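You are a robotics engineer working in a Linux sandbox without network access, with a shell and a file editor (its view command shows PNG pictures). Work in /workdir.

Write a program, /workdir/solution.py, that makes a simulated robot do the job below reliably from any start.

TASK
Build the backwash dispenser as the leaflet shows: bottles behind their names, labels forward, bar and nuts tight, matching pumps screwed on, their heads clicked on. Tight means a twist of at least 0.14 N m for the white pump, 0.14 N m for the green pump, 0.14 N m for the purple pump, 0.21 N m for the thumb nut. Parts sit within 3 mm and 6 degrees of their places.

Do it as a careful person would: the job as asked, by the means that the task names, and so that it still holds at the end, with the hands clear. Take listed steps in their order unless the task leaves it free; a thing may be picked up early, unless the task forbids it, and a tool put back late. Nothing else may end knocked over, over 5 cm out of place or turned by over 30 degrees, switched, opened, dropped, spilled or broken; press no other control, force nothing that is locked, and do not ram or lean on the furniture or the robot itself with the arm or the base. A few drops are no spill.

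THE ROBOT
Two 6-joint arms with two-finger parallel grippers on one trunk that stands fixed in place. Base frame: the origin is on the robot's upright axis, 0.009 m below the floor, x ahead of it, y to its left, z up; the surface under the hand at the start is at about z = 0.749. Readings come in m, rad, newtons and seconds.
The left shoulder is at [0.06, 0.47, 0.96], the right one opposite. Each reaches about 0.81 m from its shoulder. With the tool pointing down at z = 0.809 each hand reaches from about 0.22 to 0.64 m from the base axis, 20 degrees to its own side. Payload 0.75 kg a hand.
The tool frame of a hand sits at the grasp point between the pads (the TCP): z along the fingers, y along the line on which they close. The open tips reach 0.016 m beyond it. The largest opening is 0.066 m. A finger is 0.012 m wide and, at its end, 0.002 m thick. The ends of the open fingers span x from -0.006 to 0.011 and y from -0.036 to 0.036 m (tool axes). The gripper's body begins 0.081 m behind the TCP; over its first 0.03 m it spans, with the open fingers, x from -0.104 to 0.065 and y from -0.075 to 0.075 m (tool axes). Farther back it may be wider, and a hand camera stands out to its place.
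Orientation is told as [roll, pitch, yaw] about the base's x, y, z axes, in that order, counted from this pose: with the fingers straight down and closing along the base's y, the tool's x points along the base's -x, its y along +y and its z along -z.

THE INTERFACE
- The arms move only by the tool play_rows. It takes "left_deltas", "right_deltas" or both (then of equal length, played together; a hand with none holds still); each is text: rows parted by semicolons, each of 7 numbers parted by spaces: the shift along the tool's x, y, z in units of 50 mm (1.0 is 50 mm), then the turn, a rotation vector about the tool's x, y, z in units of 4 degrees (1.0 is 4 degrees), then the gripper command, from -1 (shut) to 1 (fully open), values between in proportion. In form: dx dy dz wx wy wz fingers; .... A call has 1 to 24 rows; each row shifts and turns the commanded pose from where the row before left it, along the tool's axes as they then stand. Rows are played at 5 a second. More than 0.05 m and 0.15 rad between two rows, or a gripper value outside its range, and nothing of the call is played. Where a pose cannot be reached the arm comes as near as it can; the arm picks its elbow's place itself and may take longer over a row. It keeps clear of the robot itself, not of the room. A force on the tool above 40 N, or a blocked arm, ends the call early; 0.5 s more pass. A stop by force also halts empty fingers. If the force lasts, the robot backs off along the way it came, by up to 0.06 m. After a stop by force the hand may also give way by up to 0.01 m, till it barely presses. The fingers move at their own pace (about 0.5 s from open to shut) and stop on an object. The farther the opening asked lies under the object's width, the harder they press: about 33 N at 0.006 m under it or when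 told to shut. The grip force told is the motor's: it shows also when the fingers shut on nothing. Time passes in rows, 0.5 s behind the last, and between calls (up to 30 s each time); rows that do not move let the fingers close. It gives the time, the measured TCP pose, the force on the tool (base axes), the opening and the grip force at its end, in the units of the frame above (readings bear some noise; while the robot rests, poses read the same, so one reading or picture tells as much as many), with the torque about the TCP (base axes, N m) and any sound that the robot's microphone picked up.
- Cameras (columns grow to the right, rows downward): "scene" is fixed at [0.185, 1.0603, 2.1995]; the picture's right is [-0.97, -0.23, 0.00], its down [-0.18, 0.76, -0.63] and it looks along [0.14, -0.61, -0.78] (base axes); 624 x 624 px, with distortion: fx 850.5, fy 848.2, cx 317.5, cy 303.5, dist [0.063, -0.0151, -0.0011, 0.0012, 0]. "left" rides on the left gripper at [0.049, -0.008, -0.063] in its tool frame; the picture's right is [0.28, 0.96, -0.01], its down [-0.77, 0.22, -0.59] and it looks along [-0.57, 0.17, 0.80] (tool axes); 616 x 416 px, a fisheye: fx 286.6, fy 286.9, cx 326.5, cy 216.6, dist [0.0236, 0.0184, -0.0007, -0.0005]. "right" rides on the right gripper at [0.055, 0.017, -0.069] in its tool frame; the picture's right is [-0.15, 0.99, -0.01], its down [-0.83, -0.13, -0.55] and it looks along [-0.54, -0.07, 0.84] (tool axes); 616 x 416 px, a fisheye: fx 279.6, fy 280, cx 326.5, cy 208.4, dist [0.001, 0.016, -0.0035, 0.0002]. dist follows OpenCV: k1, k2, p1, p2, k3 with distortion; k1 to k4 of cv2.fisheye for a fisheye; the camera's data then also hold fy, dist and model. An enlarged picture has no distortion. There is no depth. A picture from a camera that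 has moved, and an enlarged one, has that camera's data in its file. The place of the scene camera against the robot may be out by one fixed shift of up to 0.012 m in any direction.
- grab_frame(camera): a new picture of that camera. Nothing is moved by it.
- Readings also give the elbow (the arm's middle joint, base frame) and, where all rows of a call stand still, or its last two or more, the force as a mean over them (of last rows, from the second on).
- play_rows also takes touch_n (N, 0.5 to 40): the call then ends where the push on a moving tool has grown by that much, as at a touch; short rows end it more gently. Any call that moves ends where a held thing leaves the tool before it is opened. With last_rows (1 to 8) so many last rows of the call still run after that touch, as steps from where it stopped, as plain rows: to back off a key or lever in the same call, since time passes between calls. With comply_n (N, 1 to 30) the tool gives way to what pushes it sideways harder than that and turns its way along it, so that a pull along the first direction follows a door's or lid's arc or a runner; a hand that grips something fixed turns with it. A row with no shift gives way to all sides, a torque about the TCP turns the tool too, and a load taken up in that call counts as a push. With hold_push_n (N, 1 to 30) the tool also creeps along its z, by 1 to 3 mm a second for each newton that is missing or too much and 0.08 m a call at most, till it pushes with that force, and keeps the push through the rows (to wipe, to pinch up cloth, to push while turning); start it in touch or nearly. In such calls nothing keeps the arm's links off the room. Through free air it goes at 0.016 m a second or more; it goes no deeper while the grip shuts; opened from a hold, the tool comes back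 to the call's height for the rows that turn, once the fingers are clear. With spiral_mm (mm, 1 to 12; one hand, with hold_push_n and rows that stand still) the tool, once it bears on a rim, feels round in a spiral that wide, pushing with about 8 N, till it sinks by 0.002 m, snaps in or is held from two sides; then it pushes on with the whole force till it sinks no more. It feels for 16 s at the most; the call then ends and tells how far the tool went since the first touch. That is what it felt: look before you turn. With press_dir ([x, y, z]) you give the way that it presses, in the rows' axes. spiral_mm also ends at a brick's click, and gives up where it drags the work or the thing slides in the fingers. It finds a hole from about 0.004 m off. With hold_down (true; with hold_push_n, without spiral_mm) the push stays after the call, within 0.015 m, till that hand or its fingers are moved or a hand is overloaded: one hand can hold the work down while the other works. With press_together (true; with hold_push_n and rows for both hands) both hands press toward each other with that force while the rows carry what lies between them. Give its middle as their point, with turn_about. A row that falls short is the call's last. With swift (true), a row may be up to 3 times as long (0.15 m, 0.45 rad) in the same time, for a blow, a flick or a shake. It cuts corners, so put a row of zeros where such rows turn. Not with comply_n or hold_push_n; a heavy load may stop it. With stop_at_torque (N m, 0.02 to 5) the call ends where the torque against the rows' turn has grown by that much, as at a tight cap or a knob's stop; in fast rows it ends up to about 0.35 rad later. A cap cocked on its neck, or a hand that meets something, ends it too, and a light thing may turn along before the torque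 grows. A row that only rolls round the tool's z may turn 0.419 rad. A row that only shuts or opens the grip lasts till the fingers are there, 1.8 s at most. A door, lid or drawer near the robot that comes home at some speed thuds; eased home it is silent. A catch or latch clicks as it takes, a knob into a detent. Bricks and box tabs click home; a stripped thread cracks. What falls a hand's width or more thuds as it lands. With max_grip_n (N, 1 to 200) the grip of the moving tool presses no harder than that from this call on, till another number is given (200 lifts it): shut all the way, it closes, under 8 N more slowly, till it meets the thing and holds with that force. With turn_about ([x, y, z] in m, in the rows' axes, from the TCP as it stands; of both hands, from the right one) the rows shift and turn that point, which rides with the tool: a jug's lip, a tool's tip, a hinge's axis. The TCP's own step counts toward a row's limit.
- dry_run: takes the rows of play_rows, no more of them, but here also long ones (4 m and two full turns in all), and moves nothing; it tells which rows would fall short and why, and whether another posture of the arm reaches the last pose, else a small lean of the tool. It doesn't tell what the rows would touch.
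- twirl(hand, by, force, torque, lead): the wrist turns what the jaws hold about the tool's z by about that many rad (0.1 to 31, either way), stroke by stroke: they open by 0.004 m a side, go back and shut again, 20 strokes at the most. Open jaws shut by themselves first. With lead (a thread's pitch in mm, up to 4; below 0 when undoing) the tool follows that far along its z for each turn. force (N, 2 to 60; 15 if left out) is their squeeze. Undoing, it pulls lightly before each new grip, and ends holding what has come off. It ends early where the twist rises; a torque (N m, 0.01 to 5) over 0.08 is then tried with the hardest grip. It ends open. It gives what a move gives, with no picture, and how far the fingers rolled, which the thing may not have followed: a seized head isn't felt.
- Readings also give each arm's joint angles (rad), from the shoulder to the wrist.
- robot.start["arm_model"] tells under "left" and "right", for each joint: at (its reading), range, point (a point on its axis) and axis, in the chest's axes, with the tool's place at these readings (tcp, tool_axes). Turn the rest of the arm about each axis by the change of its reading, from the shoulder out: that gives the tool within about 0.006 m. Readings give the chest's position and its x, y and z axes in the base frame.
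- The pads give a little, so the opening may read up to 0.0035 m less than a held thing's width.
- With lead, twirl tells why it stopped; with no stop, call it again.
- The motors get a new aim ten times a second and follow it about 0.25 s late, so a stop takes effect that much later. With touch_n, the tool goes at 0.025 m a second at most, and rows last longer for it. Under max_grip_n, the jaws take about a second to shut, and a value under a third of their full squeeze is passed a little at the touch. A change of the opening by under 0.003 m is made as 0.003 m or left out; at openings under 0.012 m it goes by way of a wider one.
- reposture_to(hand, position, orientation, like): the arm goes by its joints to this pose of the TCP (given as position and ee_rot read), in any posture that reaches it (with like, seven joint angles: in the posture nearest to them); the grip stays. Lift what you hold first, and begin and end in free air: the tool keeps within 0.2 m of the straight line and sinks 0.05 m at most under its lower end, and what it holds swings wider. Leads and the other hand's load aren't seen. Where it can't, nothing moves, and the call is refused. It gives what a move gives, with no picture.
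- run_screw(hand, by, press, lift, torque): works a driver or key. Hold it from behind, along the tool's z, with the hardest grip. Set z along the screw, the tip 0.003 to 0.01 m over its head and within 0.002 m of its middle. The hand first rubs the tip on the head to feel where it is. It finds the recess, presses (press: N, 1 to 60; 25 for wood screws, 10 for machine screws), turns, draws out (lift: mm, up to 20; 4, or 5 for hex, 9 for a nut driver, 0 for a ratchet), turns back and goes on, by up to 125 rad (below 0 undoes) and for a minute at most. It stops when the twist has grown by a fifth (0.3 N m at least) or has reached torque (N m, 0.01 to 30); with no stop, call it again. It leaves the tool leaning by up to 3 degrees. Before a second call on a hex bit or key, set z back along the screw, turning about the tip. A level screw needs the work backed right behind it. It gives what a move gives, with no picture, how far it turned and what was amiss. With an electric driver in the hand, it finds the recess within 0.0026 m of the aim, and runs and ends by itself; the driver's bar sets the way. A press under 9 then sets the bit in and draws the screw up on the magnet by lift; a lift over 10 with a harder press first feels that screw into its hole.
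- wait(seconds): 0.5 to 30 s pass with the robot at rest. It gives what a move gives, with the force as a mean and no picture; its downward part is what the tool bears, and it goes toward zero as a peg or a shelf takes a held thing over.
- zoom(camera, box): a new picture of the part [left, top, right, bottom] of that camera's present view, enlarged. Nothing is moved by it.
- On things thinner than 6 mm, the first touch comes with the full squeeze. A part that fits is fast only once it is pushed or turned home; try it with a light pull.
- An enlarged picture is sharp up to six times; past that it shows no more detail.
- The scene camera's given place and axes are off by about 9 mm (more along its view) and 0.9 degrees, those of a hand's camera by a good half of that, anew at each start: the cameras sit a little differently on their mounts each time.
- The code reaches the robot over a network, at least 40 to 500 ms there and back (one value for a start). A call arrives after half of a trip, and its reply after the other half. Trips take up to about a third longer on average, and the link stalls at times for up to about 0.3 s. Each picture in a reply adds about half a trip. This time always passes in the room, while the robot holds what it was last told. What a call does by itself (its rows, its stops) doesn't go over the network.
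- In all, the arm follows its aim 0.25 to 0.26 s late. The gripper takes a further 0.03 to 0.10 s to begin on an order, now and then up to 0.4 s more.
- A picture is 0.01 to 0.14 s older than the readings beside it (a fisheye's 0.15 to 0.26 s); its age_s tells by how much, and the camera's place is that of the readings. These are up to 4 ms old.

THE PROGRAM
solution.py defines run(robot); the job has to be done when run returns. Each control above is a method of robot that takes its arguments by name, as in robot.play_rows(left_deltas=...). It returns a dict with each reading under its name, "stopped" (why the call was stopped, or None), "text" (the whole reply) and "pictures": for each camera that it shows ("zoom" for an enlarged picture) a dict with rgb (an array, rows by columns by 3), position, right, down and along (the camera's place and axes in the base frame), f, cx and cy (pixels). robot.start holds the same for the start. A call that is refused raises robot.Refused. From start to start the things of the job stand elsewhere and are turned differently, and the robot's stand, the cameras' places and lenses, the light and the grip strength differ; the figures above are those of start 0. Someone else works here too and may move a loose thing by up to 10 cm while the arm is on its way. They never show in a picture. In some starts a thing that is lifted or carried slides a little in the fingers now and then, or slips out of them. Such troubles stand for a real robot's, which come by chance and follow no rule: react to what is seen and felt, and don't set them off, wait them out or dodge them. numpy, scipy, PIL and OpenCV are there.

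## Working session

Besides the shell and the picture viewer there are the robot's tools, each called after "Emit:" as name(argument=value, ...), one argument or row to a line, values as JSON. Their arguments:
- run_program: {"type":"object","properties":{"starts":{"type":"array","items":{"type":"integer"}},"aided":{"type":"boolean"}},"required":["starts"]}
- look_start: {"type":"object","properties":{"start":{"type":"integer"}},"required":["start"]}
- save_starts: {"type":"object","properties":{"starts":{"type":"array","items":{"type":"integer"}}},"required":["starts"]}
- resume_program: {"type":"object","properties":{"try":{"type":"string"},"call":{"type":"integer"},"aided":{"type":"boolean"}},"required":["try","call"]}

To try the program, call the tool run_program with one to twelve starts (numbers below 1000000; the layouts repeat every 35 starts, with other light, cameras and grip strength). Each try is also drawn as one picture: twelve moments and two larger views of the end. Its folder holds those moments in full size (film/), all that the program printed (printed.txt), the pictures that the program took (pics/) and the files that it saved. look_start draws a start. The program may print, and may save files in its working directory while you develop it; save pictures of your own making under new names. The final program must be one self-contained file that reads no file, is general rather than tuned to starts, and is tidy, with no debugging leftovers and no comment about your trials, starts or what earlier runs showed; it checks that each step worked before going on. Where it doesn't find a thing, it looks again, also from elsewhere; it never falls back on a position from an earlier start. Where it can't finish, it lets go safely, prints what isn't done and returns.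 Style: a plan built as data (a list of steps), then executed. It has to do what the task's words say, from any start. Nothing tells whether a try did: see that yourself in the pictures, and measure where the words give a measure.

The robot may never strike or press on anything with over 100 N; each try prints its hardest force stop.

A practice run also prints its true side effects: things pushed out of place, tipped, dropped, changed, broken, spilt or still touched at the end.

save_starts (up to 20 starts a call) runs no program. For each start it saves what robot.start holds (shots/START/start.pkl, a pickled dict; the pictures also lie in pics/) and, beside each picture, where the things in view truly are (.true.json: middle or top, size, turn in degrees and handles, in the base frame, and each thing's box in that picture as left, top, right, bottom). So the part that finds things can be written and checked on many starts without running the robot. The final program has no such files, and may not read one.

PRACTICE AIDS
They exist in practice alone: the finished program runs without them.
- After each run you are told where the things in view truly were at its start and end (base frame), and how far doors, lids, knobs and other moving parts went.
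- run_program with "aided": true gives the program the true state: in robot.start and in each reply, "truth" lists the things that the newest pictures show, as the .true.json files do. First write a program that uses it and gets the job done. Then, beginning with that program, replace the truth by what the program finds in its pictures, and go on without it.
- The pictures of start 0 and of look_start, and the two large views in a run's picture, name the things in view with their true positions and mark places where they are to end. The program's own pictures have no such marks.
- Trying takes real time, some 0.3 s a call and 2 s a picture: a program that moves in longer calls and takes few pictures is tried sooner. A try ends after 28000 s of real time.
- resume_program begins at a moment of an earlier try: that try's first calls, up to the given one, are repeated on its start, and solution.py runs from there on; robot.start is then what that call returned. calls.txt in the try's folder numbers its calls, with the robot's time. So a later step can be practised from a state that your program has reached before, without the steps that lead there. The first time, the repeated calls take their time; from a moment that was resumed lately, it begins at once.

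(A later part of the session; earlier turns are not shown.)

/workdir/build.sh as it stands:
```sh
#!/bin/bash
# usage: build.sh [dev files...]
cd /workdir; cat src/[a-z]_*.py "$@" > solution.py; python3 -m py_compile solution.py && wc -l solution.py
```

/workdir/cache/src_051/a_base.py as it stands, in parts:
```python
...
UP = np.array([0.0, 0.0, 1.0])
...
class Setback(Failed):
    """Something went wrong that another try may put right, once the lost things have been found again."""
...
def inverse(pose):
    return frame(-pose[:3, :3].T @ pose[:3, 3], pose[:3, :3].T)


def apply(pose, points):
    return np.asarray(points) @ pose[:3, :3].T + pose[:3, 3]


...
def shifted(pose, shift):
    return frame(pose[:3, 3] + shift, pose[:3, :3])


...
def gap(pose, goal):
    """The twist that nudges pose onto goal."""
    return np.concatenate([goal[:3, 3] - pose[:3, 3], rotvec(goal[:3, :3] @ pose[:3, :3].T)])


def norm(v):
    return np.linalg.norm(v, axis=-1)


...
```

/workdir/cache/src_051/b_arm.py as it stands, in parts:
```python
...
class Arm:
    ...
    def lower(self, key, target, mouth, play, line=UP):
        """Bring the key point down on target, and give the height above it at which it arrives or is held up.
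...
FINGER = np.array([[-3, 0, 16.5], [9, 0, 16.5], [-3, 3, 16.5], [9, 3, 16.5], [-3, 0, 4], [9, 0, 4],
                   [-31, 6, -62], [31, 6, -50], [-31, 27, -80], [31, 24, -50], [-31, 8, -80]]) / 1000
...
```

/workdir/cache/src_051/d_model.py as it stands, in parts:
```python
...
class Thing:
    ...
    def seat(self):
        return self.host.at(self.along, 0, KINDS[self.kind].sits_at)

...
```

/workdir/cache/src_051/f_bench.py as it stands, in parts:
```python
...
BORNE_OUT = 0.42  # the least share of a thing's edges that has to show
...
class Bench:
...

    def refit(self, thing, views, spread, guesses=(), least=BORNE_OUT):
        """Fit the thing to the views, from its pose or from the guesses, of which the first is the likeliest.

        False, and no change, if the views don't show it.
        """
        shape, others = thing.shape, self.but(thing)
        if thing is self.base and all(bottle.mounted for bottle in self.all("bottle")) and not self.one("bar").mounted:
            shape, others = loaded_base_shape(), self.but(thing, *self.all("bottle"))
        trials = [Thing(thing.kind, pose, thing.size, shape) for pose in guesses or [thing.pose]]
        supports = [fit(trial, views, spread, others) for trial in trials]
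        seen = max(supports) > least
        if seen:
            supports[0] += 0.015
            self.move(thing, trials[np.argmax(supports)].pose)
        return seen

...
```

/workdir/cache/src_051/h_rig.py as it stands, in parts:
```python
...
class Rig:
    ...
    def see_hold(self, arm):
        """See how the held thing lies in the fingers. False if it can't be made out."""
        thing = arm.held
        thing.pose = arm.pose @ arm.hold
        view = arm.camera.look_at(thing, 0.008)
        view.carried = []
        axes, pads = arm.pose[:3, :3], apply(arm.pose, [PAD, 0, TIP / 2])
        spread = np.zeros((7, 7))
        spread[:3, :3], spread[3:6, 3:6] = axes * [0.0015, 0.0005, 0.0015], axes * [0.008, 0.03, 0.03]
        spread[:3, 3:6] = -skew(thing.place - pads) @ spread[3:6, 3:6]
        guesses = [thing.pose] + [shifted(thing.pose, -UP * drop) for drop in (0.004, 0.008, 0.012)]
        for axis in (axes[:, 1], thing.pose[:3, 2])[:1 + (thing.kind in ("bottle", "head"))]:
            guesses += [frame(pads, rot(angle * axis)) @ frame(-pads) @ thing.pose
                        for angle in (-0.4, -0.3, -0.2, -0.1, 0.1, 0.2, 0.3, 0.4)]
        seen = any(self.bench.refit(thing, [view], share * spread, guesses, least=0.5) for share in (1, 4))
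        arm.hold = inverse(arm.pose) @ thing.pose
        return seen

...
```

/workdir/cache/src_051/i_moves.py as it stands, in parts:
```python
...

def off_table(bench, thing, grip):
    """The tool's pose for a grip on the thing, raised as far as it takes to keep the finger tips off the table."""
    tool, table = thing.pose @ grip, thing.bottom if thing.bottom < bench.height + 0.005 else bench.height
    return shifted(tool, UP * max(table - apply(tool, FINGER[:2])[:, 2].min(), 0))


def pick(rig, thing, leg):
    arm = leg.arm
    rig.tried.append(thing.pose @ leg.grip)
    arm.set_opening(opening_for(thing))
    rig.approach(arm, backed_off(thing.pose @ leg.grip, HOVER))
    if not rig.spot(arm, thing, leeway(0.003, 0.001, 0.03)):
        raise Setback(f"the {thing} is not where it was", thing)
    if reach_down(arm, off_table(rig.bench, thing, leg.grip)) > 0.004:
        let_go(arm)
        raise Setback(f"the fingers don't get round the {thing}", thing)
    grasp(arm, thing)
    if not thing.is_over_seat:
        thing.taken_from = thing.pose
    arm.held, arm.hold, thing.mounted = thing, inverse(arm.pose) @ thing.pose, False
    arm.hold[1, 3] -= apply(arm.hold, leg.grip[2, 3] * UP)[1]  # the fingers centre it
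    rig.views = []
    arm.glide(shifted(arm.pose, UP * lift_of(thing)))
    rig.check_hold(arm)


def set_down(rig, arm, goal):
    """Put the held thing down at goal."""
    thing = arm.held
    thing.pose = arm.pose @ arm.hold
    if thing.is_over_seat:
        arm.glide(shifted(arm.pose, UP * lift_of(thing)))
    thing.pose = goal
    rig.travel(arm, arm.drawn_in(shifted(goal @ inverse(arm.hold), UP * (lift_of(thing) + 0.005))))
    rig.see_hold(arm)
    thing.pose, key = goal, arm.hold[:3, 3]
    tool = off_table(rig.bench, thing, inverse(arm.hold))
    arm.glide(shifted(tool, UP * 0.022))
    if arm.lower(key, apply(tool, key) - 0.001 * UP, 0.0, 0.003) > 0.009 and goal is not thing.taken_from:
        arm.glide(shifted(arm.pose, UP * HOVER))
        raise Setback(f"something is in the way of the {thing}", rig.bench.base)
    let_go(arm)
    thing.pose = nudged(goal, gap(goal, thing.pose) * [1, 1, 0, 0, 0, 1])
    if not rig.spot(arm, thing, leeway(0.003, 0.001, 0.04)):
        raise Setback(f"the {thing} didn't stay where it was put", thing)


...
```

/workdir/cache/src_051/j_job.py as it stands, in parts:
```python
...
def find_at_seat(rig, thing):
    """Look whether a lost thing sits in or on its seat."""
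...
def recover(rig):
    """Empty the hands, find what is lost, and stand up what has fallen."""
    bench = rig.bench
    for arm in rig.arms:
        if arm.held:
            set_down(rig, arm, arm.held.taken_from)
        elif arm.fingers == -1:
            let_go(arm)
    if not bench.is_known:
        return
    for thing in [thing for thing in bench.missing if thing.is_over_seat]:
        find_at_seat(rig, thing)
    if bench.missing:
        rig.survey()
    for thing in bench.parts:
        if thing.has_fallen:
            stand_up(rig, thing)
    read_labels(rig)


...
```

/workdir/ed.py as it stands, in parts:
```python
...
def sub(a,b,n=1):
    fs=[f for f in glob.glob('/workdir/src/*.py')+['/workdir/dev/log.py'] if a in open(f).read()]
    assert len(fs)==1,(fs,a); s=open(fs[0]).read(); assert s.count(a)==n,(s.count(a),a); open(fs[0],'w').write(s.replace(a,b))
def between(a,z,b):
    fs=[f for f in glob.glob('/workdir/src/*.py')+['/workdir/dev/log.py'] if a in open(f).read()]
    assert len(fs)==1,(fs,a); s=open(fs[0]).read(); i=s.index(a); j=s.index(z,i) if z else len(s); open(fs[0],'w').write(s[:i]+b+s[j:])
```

```bash
cd /workdir && W=170 N=14 ./lg 051 6 176 204 'fit|search|found|DROP|EXC|seated|pick|lower|MOVED'; echo; W=170 N=16 ./lg 051 34 140 225 'fit|search|found|DROP|EXC|seated|pick|lower|MOVED|!!'; sed -n '/^class Arm/,/^class View/p' src/b_arm.py
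```

```text
185 lower m12.0 0.6/20.9 0.2/17.4 1.0/16.0 0.9/14.1 0.3/12.8 1.3/11.2 1.3/9.5 0.6/8.3 0.5/5.3 0.7/1.7 0.1/-0.2 F [-7.4 -1.8 4.7]
189 fit#26 green head 0.76 ALT12(0.69) [-0.6 -0.5 -0.3 -6.1 23. 383.7] [313.6 -269.3 778.2] y138.4 t178.9 T[308 -273 772] y117 t180
194 fit#27 green head 0.86 ALT14(0.81) [0.8 -0.5 0.4 126.2 -152.9 -10.8] [350.8 -228.7 778.] y-169.8 t85.8 T[351 -214 776] y-139 t85
199 lower m0.0 1.5/22.9 1.2/16.5 1.9/16.0 3.9/13.0 2.3/11.1 F [9.1 0.9 11.6]
201 EXC in recover Setback something is in the way of the green head
204 MOVED white pump [10. -2. 0.] yaw -3.0 tilt 0 since 194
204 MOVED green pump [5. 0. 0.] yaw -3.0 tilt 0 since 194
204 MOVED purple pump [8. -2. 0.] yaw -2.0 tilt 0 since 194
204 MOVED pump stand [9. -1. 0.] yaw -3.0 tilt 0 since 194
204 fit#28 green head 0.81 ALT19(0.76) [0.6 -0.8 0.4 12.7 17.3 -409.4] [317.6 -265.5 788.5] y93.3 t179.1 T[311 -264 781] y88 t178

141 DROP bar [416.4 182.6 768.7]
143 EXC Setback the bar slipped out of the fingers
174 fit#6 base 0.75 [-0. 0.2 0.1 0. 0. 0.4] [488.2 -7.2 732.6] y83.5 t0.0 T[493 -2 792] y-96 t0
174 fit#7 bar 0.82 [0.8 0.1 1.1 0. 0. -3.6] [416.4 186. 743.8] y83.5 t0.0 T[419 191 747] y84 t0
174 fit#8 nut 0.75 [-0.6 0.2 0.4 0. 0. 0.] [371.4 -274.1 733.4] y-15.1 t0.0 T[380 -270 740] y-78 t0
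174 fit#9 nut 0.78 [0. 0.5 0.2 0. 0. -0.] [276.9 -288.9 733.6] y0.0 t0.0 T[285 -287 740] y-104 t0
174 fit#10 white bottle 0.70 [0.1 -0.2 -0.4 0. 0. -7.2] [559.1 216.4 733.2] y63.4 t0.0 T[562 223 791] y65 t0
174 fit#11 green bottle 0.65 [0.1 -0.1 -0.6 0. 0. -4.1] [594.9 320.1 732.8] y103.1 t0.0 T[596 327 791] y103 t0
174 fit#12 purple bottle 0.58 [-0.2 0.2 0.4 0. 0. 1.5] [551.9 416.8 733.5] y-68.1 t0.0 T[552 423 791] y-69 t0
174 fit#13 white pump 0.63 [-0.2 0.7 -0.2 0. 0. 0.] [547.8 -301.5 832.] y-0.0 t0.0 T[556 -296 807] y-177 t0
174 fit#14 green pump 0.65 [-0.2 0.7 0.3 0. 0. -0.] [601.8 -411. 832.7] y-0.0 t0.0 T[612 -406 807] y6 t0
174 fit#15 purple pump 0.68 [-0.2 0.7 -0. 0. 0. 0.] [574.8 -356.3 832.3] y0.0 t0.0 T[584 -351 807] y17 t0
174 fit#16 white head 0.75 [-0.1 0.5 0.2 0. 0. -1.6] [451.4 -283.5 733.3] y-86.1 t0.0 T[449 -280 743] y-85 t0
174 fit#17 green head 0.76 [-0.2 0.8 0.5 0. 0. -4.1] [451.3 -229.3 733.4] y-103.4 t0.0 T[449 -223 743] y-101 t0
174 fit#18 purple head 0.81 [-0. 0. -0.1 0. 0. 0.2] [326.7 -360.9 732.8] y-160.2 t0.0 T[332 -348 743] y-159 t0
174 pick bar left lean 0.0 cost 2.9 r 0.46->0.37 to [420. 400. 733.2] y60.0 t0.0
class Arm:
    """One arm. Poses are true ones: the readings corrected by the calibrated errors."""

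    # joint zeros (6), camera shift (3) and turn (3), foot shift (3) and lean (2)
    ERROR_SPREAD = np.array([0.03, 0.015, 0.015, 0.06, 0.06, 0.06] + [0.005] * 3 + [0.006] * 3
                            + [0.004] * 3 + [0.008] * 2)
    LEAST_ELBOW = 0.22
    JOINT_MARGIN = 0.07

    def __init__(self, robot, hand):
        self.robot, self.hand = robot, hand
        self.chain = Chain(robot.start, hand)
        self.shoulder = self.chain.shoulder
        self.errors = np.zeros(len(self.ERROR_SPREAD))
        self.fingers, self.last_opening = 1.0, FULL_OPENING
        self.lead = np.zeros(6)
        self.held, self.hold = None, None  # the thing in the fingers, and its pose in the tool's frame
        self.read(robot.start)
        self.camera = Camera(robot, hand, self)
        self.told_mount = inverse(self.chain.pose(self.q)) @ self.camera.told
        self.rest = tool_pose([-0.05, SIDE[hand] * 0.71, 1.06], SIDE[hand] * 2.0)  # in nobody's way

    def read(self, reply):
        hand = self.hand
        q = np.array(reply[hand + "_joint angles"])[JOINTS]
        told = frame(reply[hand + "_position"], Rotation.from_euler("xyz", reply[hand + "_ee_rot"]).as_matrix() @ DOWN)
        tool, jacobian = self.chain.jacobian(q)
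        weight = np.array([5.0] * 3 + [1.0] * 3)
        a = jacobian * weight[:, None]
        self.q = q + np.linalg.solve(a.T @ a + np.eye(6), a.T @ (gap(tool, told) * weight))
        self.reply = reply
        self.width = reply[hand + "_gripper_width"]
        self.force = np.array(reply.get(hand + "_mean force", reply[hand + "_contact_force"]))
        return reply

    def foot(self):
        """How the whole arm stands off its nominal place."""
        origin = frame(self.chain.points[0])
        return nudged(origin, np.append(self.errors[12:], 0.0)) @ inverse(origin)

    def pose_at(self, q):
        return self.foot() @ self.chain.pose(q + self.errors[:6])

    @property
    def pose(self):
        return self.pose_at(self.q)

    @property
    def mount(self):
        return nudged(self.told_mount, self.errors[6:12])

    @property
    def stick(self):
        """How far each joint's aim has to lead before the joint follows."""
        return np.array([0.003, 0.007 + 0.028 * self.distance(self.chain.pose(self.q)[:3, 3]), 0.008, 0.0015, 0.0015, 0.001])

    @property
    def hulls(self):
        """For the column, each link and the hand, points that span it."""
        joints = [self.shoulder - 0.1 * UP, *self.chain.links(self.q)[1][[1, 2, 4]], apply(self.pose, -0.03 * UP)]
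        hand = apply(self.pose, CUBE * [0.09, 0.08, 0.045] + [-0.02, 0, -0.105])
        ball = 0.05 * unit(np.vstack([CUBE, STAR]))
        return [hand] + [np.vstack([a + ball, b + ball]) for a, b in zip(joints, joints[1:])]

    def distance(self, point):
        return norm(np.asarray(point)[..., :2] - self.shoulder[:2])

    def outward(self, point):
        return bearing(np.asarray(point)[:2] - self.shoulder[:2])

    def strain(self, poses):
        """How ill each of many tool poses suits the arm: 0 at ease, 1 nearly stretched, infinite out of reach."""
        wrist = poses[..., :3, 3] - WRIST * poses[..., :3, 2] - self.shoulder
        stretch, out = norm(wrist), unit(wrist * [1, 1, 0])
        slope = (np.arcsin(wrist[..., 2] / stretch) - np.arccos(np.minimum(stretch / 0.606, 1)))[..., None]
        forearm = out * np.cos(slope) + UP * np.sin(slope)
        hinge = unit(np.cross(forearm, poses[..., :3, 2]))
        twist, pitch = angle_between(hinge, np.cross(UP, out)), angle_between(forearm, poses[..., :3, 2])
        roll = angle_between(hinge, poses[..., :3, 1])
        reached = (stretch > 0.22) & (stretch < 0.584) & (pitch > 0.2) & (pitch < 2.0) & (twist < 1.5) & (roll < 2.7)
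        strain = (np.maximum(stretch - 0.5, 0) / 0.07) ** 2 + 0.02 * roll ** 2 + 0.2 * twist ** 2 / pitch
        return np.where(reached, strain + 2 * np.maximum(0.6 - pitch, 0), np.inf)

    def solve(self, goal, near=None):
        """Joint readings that put the tool at goal, well inside the arm's limits, or None."""
        wrist = goal[:3, 3] - WRIST * goal[:3, 2]
        if not 0.17 < norm(wrist - self.shoulder) < 0.61:
            return None
        if near is None:
            swing = self.outward(wrist)
            roll = wrap(swing - bearing(goal[:, 1]) + np.pi / 2)
            near = np.array([-SIDE[self.hand] * swing, 0.5, 1.1, 0.0, 1.4, -SIDE[self.hand] * roll])
        q = self.chain.solve(inverse(self.foot()) @ goal, near + self.errors[:6])
        if q is None:
            return None
        q = q - self.errors[:6]
        q[5] = wrap(q[5])
        inside = np.all(q > self.chain.low + self.JOINT_MARGIN) and np.all(q < self.chain.high - self.JOINT_MARGIN)
        return q if inside and q[2] > self.LEAST_ELBOW and q[4] > 0.08 else None

    def drawn_in(self, pose, stretch=0.58):
        """The pose, shifted toward the shoulder as far as it takes to keep the wrist within stretch of it."""
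        wrist = pose[:3, 3] - WRIST * pose[:3, 2] - self.shoulder
        excess = norm(wrist[:2]) - np.sqrt(max(stretch ** 2 - wrist[2] ** 2, 0.04))
        return shifted(pose, -max(excess, 0) * unit(wrist * [1, 1, 0]))

    def row(self, step):
        values = np.concatenate([step[:3, 3] / 0.05, np.degrees(rotvec(step[:3, :3])) / 4, [self.fingers]])
        return " ".join("%.5f" % v for v in values)

    def play(self, steps, **options):
        """Play steps given in the tool's frame. True if all of them ran."""
        for first in range(0, len(steps), 24):
            rows = ";".join(self.row(step) for step in steps[first:first + 24])
            reply = self.read(self.robot.play_rows(**{self.hand + "_deltas": rows}, **options))
            if self.held and reply["stopped"]:
                self.read(self.robot.wait(seconds=1))
            if self.held and self.width < 0.012:
                thing, self.held = self.held, None
                raise Setback(f"the {thing} slipped out of the fingers", thing)
            if reply["stopped"] or "out of reach" in reply["text"]:
                return False
        return True

    def follow(self, poses, rest=0, **options):
        steps = []
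        for a, b in zip(poses, poses[1:]):
            twist = gap(a, b)
            count = int(max(norm(twist[:3]) / 0.049, norm(twist[3:]) / 0.148)) + 1
            between = [nudged(a, twist * k / count) for k in range(count + 1)]
            steps += [inverse(c) @ d for c, d in zip(between, between[1:])]
        return self.play(steps + [np.eye(4)] * rest, **options)

    def command(self, turns, **options):
        """Turn the joints' aims through the given offsets, and keep track of how far they lead the joints."""
        before = self.q
        done = self.follow([self.chain.pose(self.q + self.lead + turn) for turn in [0, *turns]], **options)
        self.lead = done * self.lead_after(turns[-1], self.q - before)
        return done

    def lead_after(self, asked, moved):
        """A joint that has moved is at the limit of its friction, whatever the sums say."""
        lead, limit = self.lead + asked - moved, 0.8 * self.stick * np.sign(moved)
        sure = np.clip(np.abs(moved) / 0.002 - 0.3, 0, 1) * (asked * moved > 0)
        return np.clip(lead + sure * (limit - lead), -self.stick, self.stick)

    def swing(self, route, pace=0.04):
        """Go through a list of joint postures, with a soft start and end."""
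        route = np.array([self.q] + list(route))
        fine = np.vstack([np.linspace(a, b, 16, endpoint=False) for a, b in zip(route, route[1:])] + [route[-1:]])
        poses = [self.pose_at(q) for q in fine]
        twists = np.array([gap(a, b) for a, b in zip(poses, poses[1:])])
        rows = np.append(0, np.cumsum(np.maximum(norm(twists[:, :3]) / pace, norm(twists[:, 3:]) / 0.135) + 1e-9))
        speed = np.array([0.3, 0.7] + [1.0] * max(0, int(np.ceil(rows[-1] - 2.3))) + [0.75, 0.4, 0.15])
        marks = np.cumsum(speed) * rows[-1] / speed.sum()
        turns = np.array([np.interp(marks, rows, fine[:, j]) for j in range(6)]).T - self.q
        lead, stick = self.lead, 0.6 * self.stick
        for turn, change in zip(turns, np.diff(turns, axis=0, prepend=0)):
            lead = np.clip(lead + 2 * change, -stick, stick)
            turn += lead - self.lead
        return self.command(turns, rest=1)

    def step(self, goal, pace=0.008):
        """One short move to goal through free air. Each joint's friction is taken up first."""
        target = self.chain.solve(inverse(self.foot()) @ goal, self.q + self.errors[:6])
        if target is None:
            return False
        turn = target - self.errors[:6] - self.q
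        take_up = np.sign(turn) * np.maximum(0.85 * self.stick - np.sign(turn) * self.lead, 0)
        twist = gap(self.pose, goal)
        count = int(max(norm(twist[:3]) / pace, norm(twist[3:]) / 0.1)) + 1
        return self.command([take_up + turn * k / count for k in range(count + 1)])

    def glide(self, goal):
        """A straight move to goal, in steps that each make up for the errors of the last."""
        start = self.pose
        twist = gap(start, goal)
        count = int(norm(twist[:3]) / 0.03) + 1
        for k in range(count):
            if not any(self.step(nudged(start, twist * (k + 1) / count)) for _ in range(2)):
                raise Setback("the hand can't go on")

    def nudge(self, key, shift):
        """A fine shift of the key point, which is given in the tool's frame.

        Rows that don't turn the tool are followed best, so this finds the one that, after friction, gives the shift.
        """
        tool, jacobian = self.chain.jacobian(self.q)
        by_joints = jacobian[:3] - skew(tool[:3, :3] @ key) @ jacobian[3:]
        by_shift = np.linalg.inv(self.chain.jacobian(self.q + self.lead)[1])[:, :3]
        asked, stick = np.zeros(3), 0.8 * self.stick
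        for _ in range(40):
            lead = self.lead + by_shift @ asked
            free = lead - np.clip(lead, np.minimum(-stick, self.lead), np.maximum(stick, self.lead))
            asked += 0.5 * (shift - by_joints @ free) - 0.02 * asked
        return self.slide(asked)

    def lower(self, key, target, mouth, play, line=UP):
        """Bring the key point down on target, and give the height above it at which it arrives or is held up.

        From the height mouth down, the way is narrow: there the key point has to be within play of the line.
        """
        unmet, waits, slant = 0.0, 0, line[:2] / line[2]
        off = target - apply(self.pose, key)
        for _ in range(70):
            over = -off[2] - mouth
            if off[2] > -0.0005 or self.force[2] > 10 or unmet > (0.012 if over > 0.005 else 0.006):
                break
            drop = np.clip(0.35 * over, 0.0015, 0.008) if over > -0.003 else min(0.003, 0.0005 - off[2])
            aside = off[:2] - slant * off[2]
            if 0 < over < 0.004 and norm(aside) > play and waits < 6:
                drop, waits = 0.0002, waits + 1
            self.nudge(key, np.append(0.8 * aside - slant * drop, -drop))
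            before, off = off, target - apply(self.pose, key)
            sunk = off[2] - before[2]
            unmet = max(unmet + drop - 2 * max(sunk, 0.0), 0.0)
        return -off[2]

    def feel_down(self, key):
        """Press down lightly and feel round for a hole. Gives how far the key point sinks."""
        before = apply(self.pose, key)
        self.play([np.eye(4)] * 4, hold_push_n=8, spiral_mm=4, press_dir=(-self.pose[2, :3]).tolist())
        self.lead = np.zeros(6)
        return (before - apply(self.pose, key))[2]

    def slide(self, shift, pace=0.003, **options):
        """Shift the command without turning it."""
        before = self.q
        tool, jacobian = self.chain.jacobian(self.q + self.lead)
        count = int(norm(shift) / pace) + 1
        done = self.play([frame(shift @ tool[:3, :3] / count)] * count, **options)
        self.lead = done * self.lead_after(np.linalg.inv(jacobian)[:, :3] @ shift, self.q - before)
        return done

    def set_opening(self, width):
        self.fingers = float(np.clip(2 * width / FULL_OPENING - 1, -1, 1))
        self.last_opening = width or self.last_opening
        self.play([np.eye(4)] * 3)
        return self.width


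def way_out(tool):
    """The steepest way up that doesn't move the fingers toward what is between them."""
    return unit(UP - tool[:3, 1] * tool[2, 1])


def backed_off(tool, distance):
    return shifted(tool, distance * way_out(tool))


def tool_pose(position, yaw, lean=0.0):
    """Fingers down at position, the camera facing along yaw, the fingers leaning that way by lean."""
    return frame(position, rot_z(yaw) @ rot([0, -lean, 0]) @ DOWN)


# ---------------------------------------------------------------- the cameras

# the corners of one finger in the tool's frame, y counted from its pad
FINGER = np.array([[-3, 0, 16.5], [9, 0, 16.5], [-3, 3, 16.5], [9, 3, 16.5], [-3, 0, 4], [9, 0, 4],
                   [-31, 6, -62], [31, 6, -50], [-31, 27, -80], [31, 24, -50], [-31, 8, -80]]) / 1000
PLATE = CUBE * [0.245, 0.6, 0.015] + [-0.055, 0, 0.827]  # the one that the arms stand on


def sample(image, pixels):
    pixels = np.asarray(pixels, np.float32)
    flat = np.clip(pixels.reshape(len(pixels), -1, 2), -10, 2000)
    values = cv2.remap(image, flat, None, cv2.INTER_LINEAR, borderMode=cv2.BORDER_REPLICATE)
    return values.reshape(pixels.shape[:-1] + image.shape[2:])


class View:
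```

```bash
cd /workdir && W=200 N=14 ./lg 051 34 175 235 'fit|search|found|DROP|EXC|seated|pick|lower|MOVED|!!|grasp'; W=200 N=3 ./lg 051 6 170 184 'pick'
```

```text
180 fit#19 bar 0.91 [-0.2 1.4 -0.5 0. 0. 0.5] [416.2 187.4 743.3] y83.6 t0.0 T[419 191 747] y84 t0
192 lower m12.0 1.4/20.9 0.3/18.4 1.6/15.2 0.8/14.8 0.7/14.3 0.6/13.1 0.4/12.1 0.3/10.8 0.5/8.7 1.2/5.3 0.6/3.0 0.6/-0.2 F [-6.9 5. 2.2]
193 grasp w40.6 g34 [416.8 190.1 755.9] T[419 190 747] y84 t0
196 fit#20 bar 0.89 ALT7(0.86) [-0.2 0. -0.5 2.6 -3.3 -1.] [416.7 187.5 773.6] y83.5 t0.5 T[420 190 778] y84 t0
200 fit#21 bar 0.87 [-0.2 -0.3 0.3 -3.2 -4.2 0.3] [422.6 399.6 770.9] y60.2 t0.7 T[423 403 774] y61 t0
210 lower m0.0 0.4/23.4 0.2/14.8 0.5/10.4 0.7/7.4 1.0/4.2 0.7/3.1 0.4/1.8 0.3/0.9 0.2/0.9 0.1/1.0 F [-12.5 3.1 10.9]
211 !! stopped in row 1 (left hand): the force on the tool passed its limit at 41 N (the readings are from after the stop)
214 fit#22 bar 0.91 [0.1 -0.4 -1. 0. 0. -0.] [420.1 399.5 732.2] y59.6 t0.0 T[420 403 736] y60 t0
220 fit#23 base 0.78 [-0. 1.9 -0.8 0. 0. -1.1] [488.2 -5.4 731.7] y83.5 t0.0 T[493 -2 792] y-96 t0
233 lower m12.0 0.9/20.3 1.1/17.4 0.9/16.6 0.6/14.7 0.8/14.2 0.7/12.3 0.7/11.1 1.2/8.3 0.5/5.2 1.0/1.1 0.2/0.4 F [-11.2 -6.9 1.1]
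```

```bash
cd /workdir && cat > /tmp/e.py <<'EOF'
from ed import *
sub('''    def refit(self, thing, views, spread, guesses=(), least=BORNE_OUT):
        """Fit the thing to the views, from its pose or from the guesses, of which the first is the likeliest.
''','''    def refit(self, thing, views, spread, guesses=(), least=BORNE_OUT, head_start=0.015):
        """Fit the thing to the views, from its pose or from the guesses, of which the first gets a head start.
''')
sub("supports[0] += 0.015","supports[0] += head_start")
sub('''[:1 + (thing.kind in ("bottle", "head"))]''','''[:1 + (thing.kind == "bottle")]''')
sub('''guesses, least=0.5) for share in (1, 4))''','''guesses, 0.5, 0.08) for share in (1, 4))''')
between('def off_table(','def pick(','''def off_table(bench, thing, tool):
    """The tool's pose at the thing, raised as far as it takes to keep the finger tips off the table."""
    table = thing.bottom if thing.bottom < bench.height + 0.005 else bench.height
    return shifted(tool, UP * max(table + 0.0003 - apply(tool, FINGER[:2])[:, 2].min(), 0))


''')
sub("off_table(rig.bench, thing, leg.grip)","off_table(rig.bench, thing, thing.pose @ leg.grip)")
sub("tool = off_table(rig.bench, thing, inverse(arm.hold))","tool = off_table(rig.bench, thing, shifted(goal @ inverse(arm.hold), -0.001 * UP))")
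sub("arm.lower(key, apply(tool, key) - 0.001 * UP, 0.0, 0.003)","arm.lower(key, apply(tool, key), 0.0, 0.003)")
sub('''    for thing in [thing for thing in bench.missing if thing.is_over_seat]:
        find_at_seat(rig, thing)
''','''    for thing in [thing for thing in bench.missing if thing.host and (thing.host.mounted or thing.host is bench.base)]:
        if thing.is_over_seat or thing.bottom > thing.seat[2, 3] and norm(gap(thing.seat, thing.pose)[:2]) < 0.15:
            find_at_seat(rig, thing)
''')
sub('''                thing, self.held = self.held, None
                raise Setback(f"the {thing} slipped''','''                thing, self.held = self.held, None
                raise Setback(f"the {thing} slipped''')
EOF
PYTHONPATH=. python3 /tmp/e.py; grep -n "def off_table" -A8 src/i_moves.py; sed -n '/^class Thing/,$p' src/d_model.py; grep -n "KINDS = " -B6 -A14 src/d_model.py
```

```text
30:def off_table(bench, thing, tool):
31-    """The tool's pose at the thing, raised as far as it takes to keep the finger tips off the table."""
32-    table = thing.bottom if thing.bottom < bench.height + 0.005 else bench.height
33-    return shifted(tool, UP * max(table + 0.0003 - apply(tool, FINGER[:2])[:, 2].min(), 0))
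34-
35-
36-def pick(rig, thing, leg):
37-    arm = leg.arm
38-    rig.tried.append(thing.pose @ leg.grip)
class Thing:
    """A thing's frame has its origin at the foot and z up; the front is toward -y."""

    def __init__(self, kind, pose=None, size=1.0, shape=None, colour=None):
        self.kind, self.pose, self.size, self.colour = kind, pose, size, colour
        self.shape = shape or KINDS[kind].shape
        self.host, self.along = None, 0.0  # what it goes on, and where along that
        self.mounted, self.engaged = False, False  # whether it is on, and whether its thread or catch may have taken
        self.label_found, self.taken_from = False, None

    def __str__(self):
        return f"{self.colour} {self.kind}" if self.colour else self.kind

    @property
    def place(self):
        return self.pose[:3, 3]

    @property
    def core(self):
        """The middle of its bulk, in its own frame."""
        return UP * KINDS[self.kind].core_at * self.size / 1000

    @property
    def middle(self):
        return apply(self.pose, self.core)

    @property
    def seat(self):
        return self.host.at(self.along, 0, KINDS[self.kind].sits_at)

    @property
    def bottom(self):
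        return self.place[2] - self.size * self.shape.depth(self.pose[2, :3])

    @property
    def has_fallen(self):
        return tilt_of(self.pose) > 0.8

    @property
    def is_over_seat(self):
        return self.host is not None and norm(gap(self.seat, self.pose)[:2]) < 0.025

    def at(self, x, y, z):
        """The frame at a place on the thing, given in millimetres of its nominal size."""
        return self.pose @ frame(np.array([x, y, z]) * self.size / 1000)

    def outer(self, points):
        return apply(self.pose, np.asarray(points) * self.size)

    def inner(self, points):
        return apply(inverse(self.pose), points) / self.size

    def hides(self, points, eye):
        return self.shape.hides(self.inner(points), self.inner(eye), -0.0006)

    def distance(self, points):
        return self.shape.distance(self.inner(points)) * self.size
160-
161-# The shape; the turn after which its edges look the same (0: round); the share of them that a survey bears out;
162-# in millimetres, the height of its bulk's middle over its foot, of its foot over the table where it waits, and of
163-# its foot over that of the thing that it is mounted on; the other ways in which it can come to rest on the table,
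164-# each as a turn about its own axis and a tilt.
165-Kind = namedtuple("Kind", "shape period shows core_at waits_at sits_at falls")
166:KINDS = {
167-    "base": Kind(base_shape(), np.pi, 0.5, 16, 0, None, []),
168-    "stud": Kind(stud_shape(), 0, None, 6, None, 109, []),
169-    "bottle": Kind(bottle_shape(), np.pi / 2, 0.5, 48, 0, 12, [(0, np.pi / 2)]),
170-    "bar": Kind(bar_shape(), np.pi, 0.62, 3, 12, BAR_SEAT, [(0, 0)]),
171-    "pump": Kind(pump_shape(), 0, 0.48, 9, 100, 105, [(0, np.pi / 2)]),
172-    "head": Kind(head_shape(), 2 * np.pi, 0.57, 11, 0, 25.3, [(0.3, 1.48), (np.pi - 0.3, 1.48), (0, np.pi)]),
173-    "nut": Kind(nut_shape(), 0, 0.61, 8.7, 0, 0, [(0, np.pi / 2), (0, np.pi)]),
174-}
175-
176-
177-def resting(kind, size, turn, tilt):
178-    """The pose of a thing that rests on the table, turned and tilted so, against the place under its foot."""
179-    axes = rot([0, tilt, 0]) @ rot_z(turn)
180-    return frame(UP * size * KINDS[kind].shape.depth(axes[2]), axes)
```

```bash
cd /workdir && ./build.sh dev/log.py && rm -rf cache/src_052 && cp -r src cache/src_052
```

```text
2820 solution.py
```

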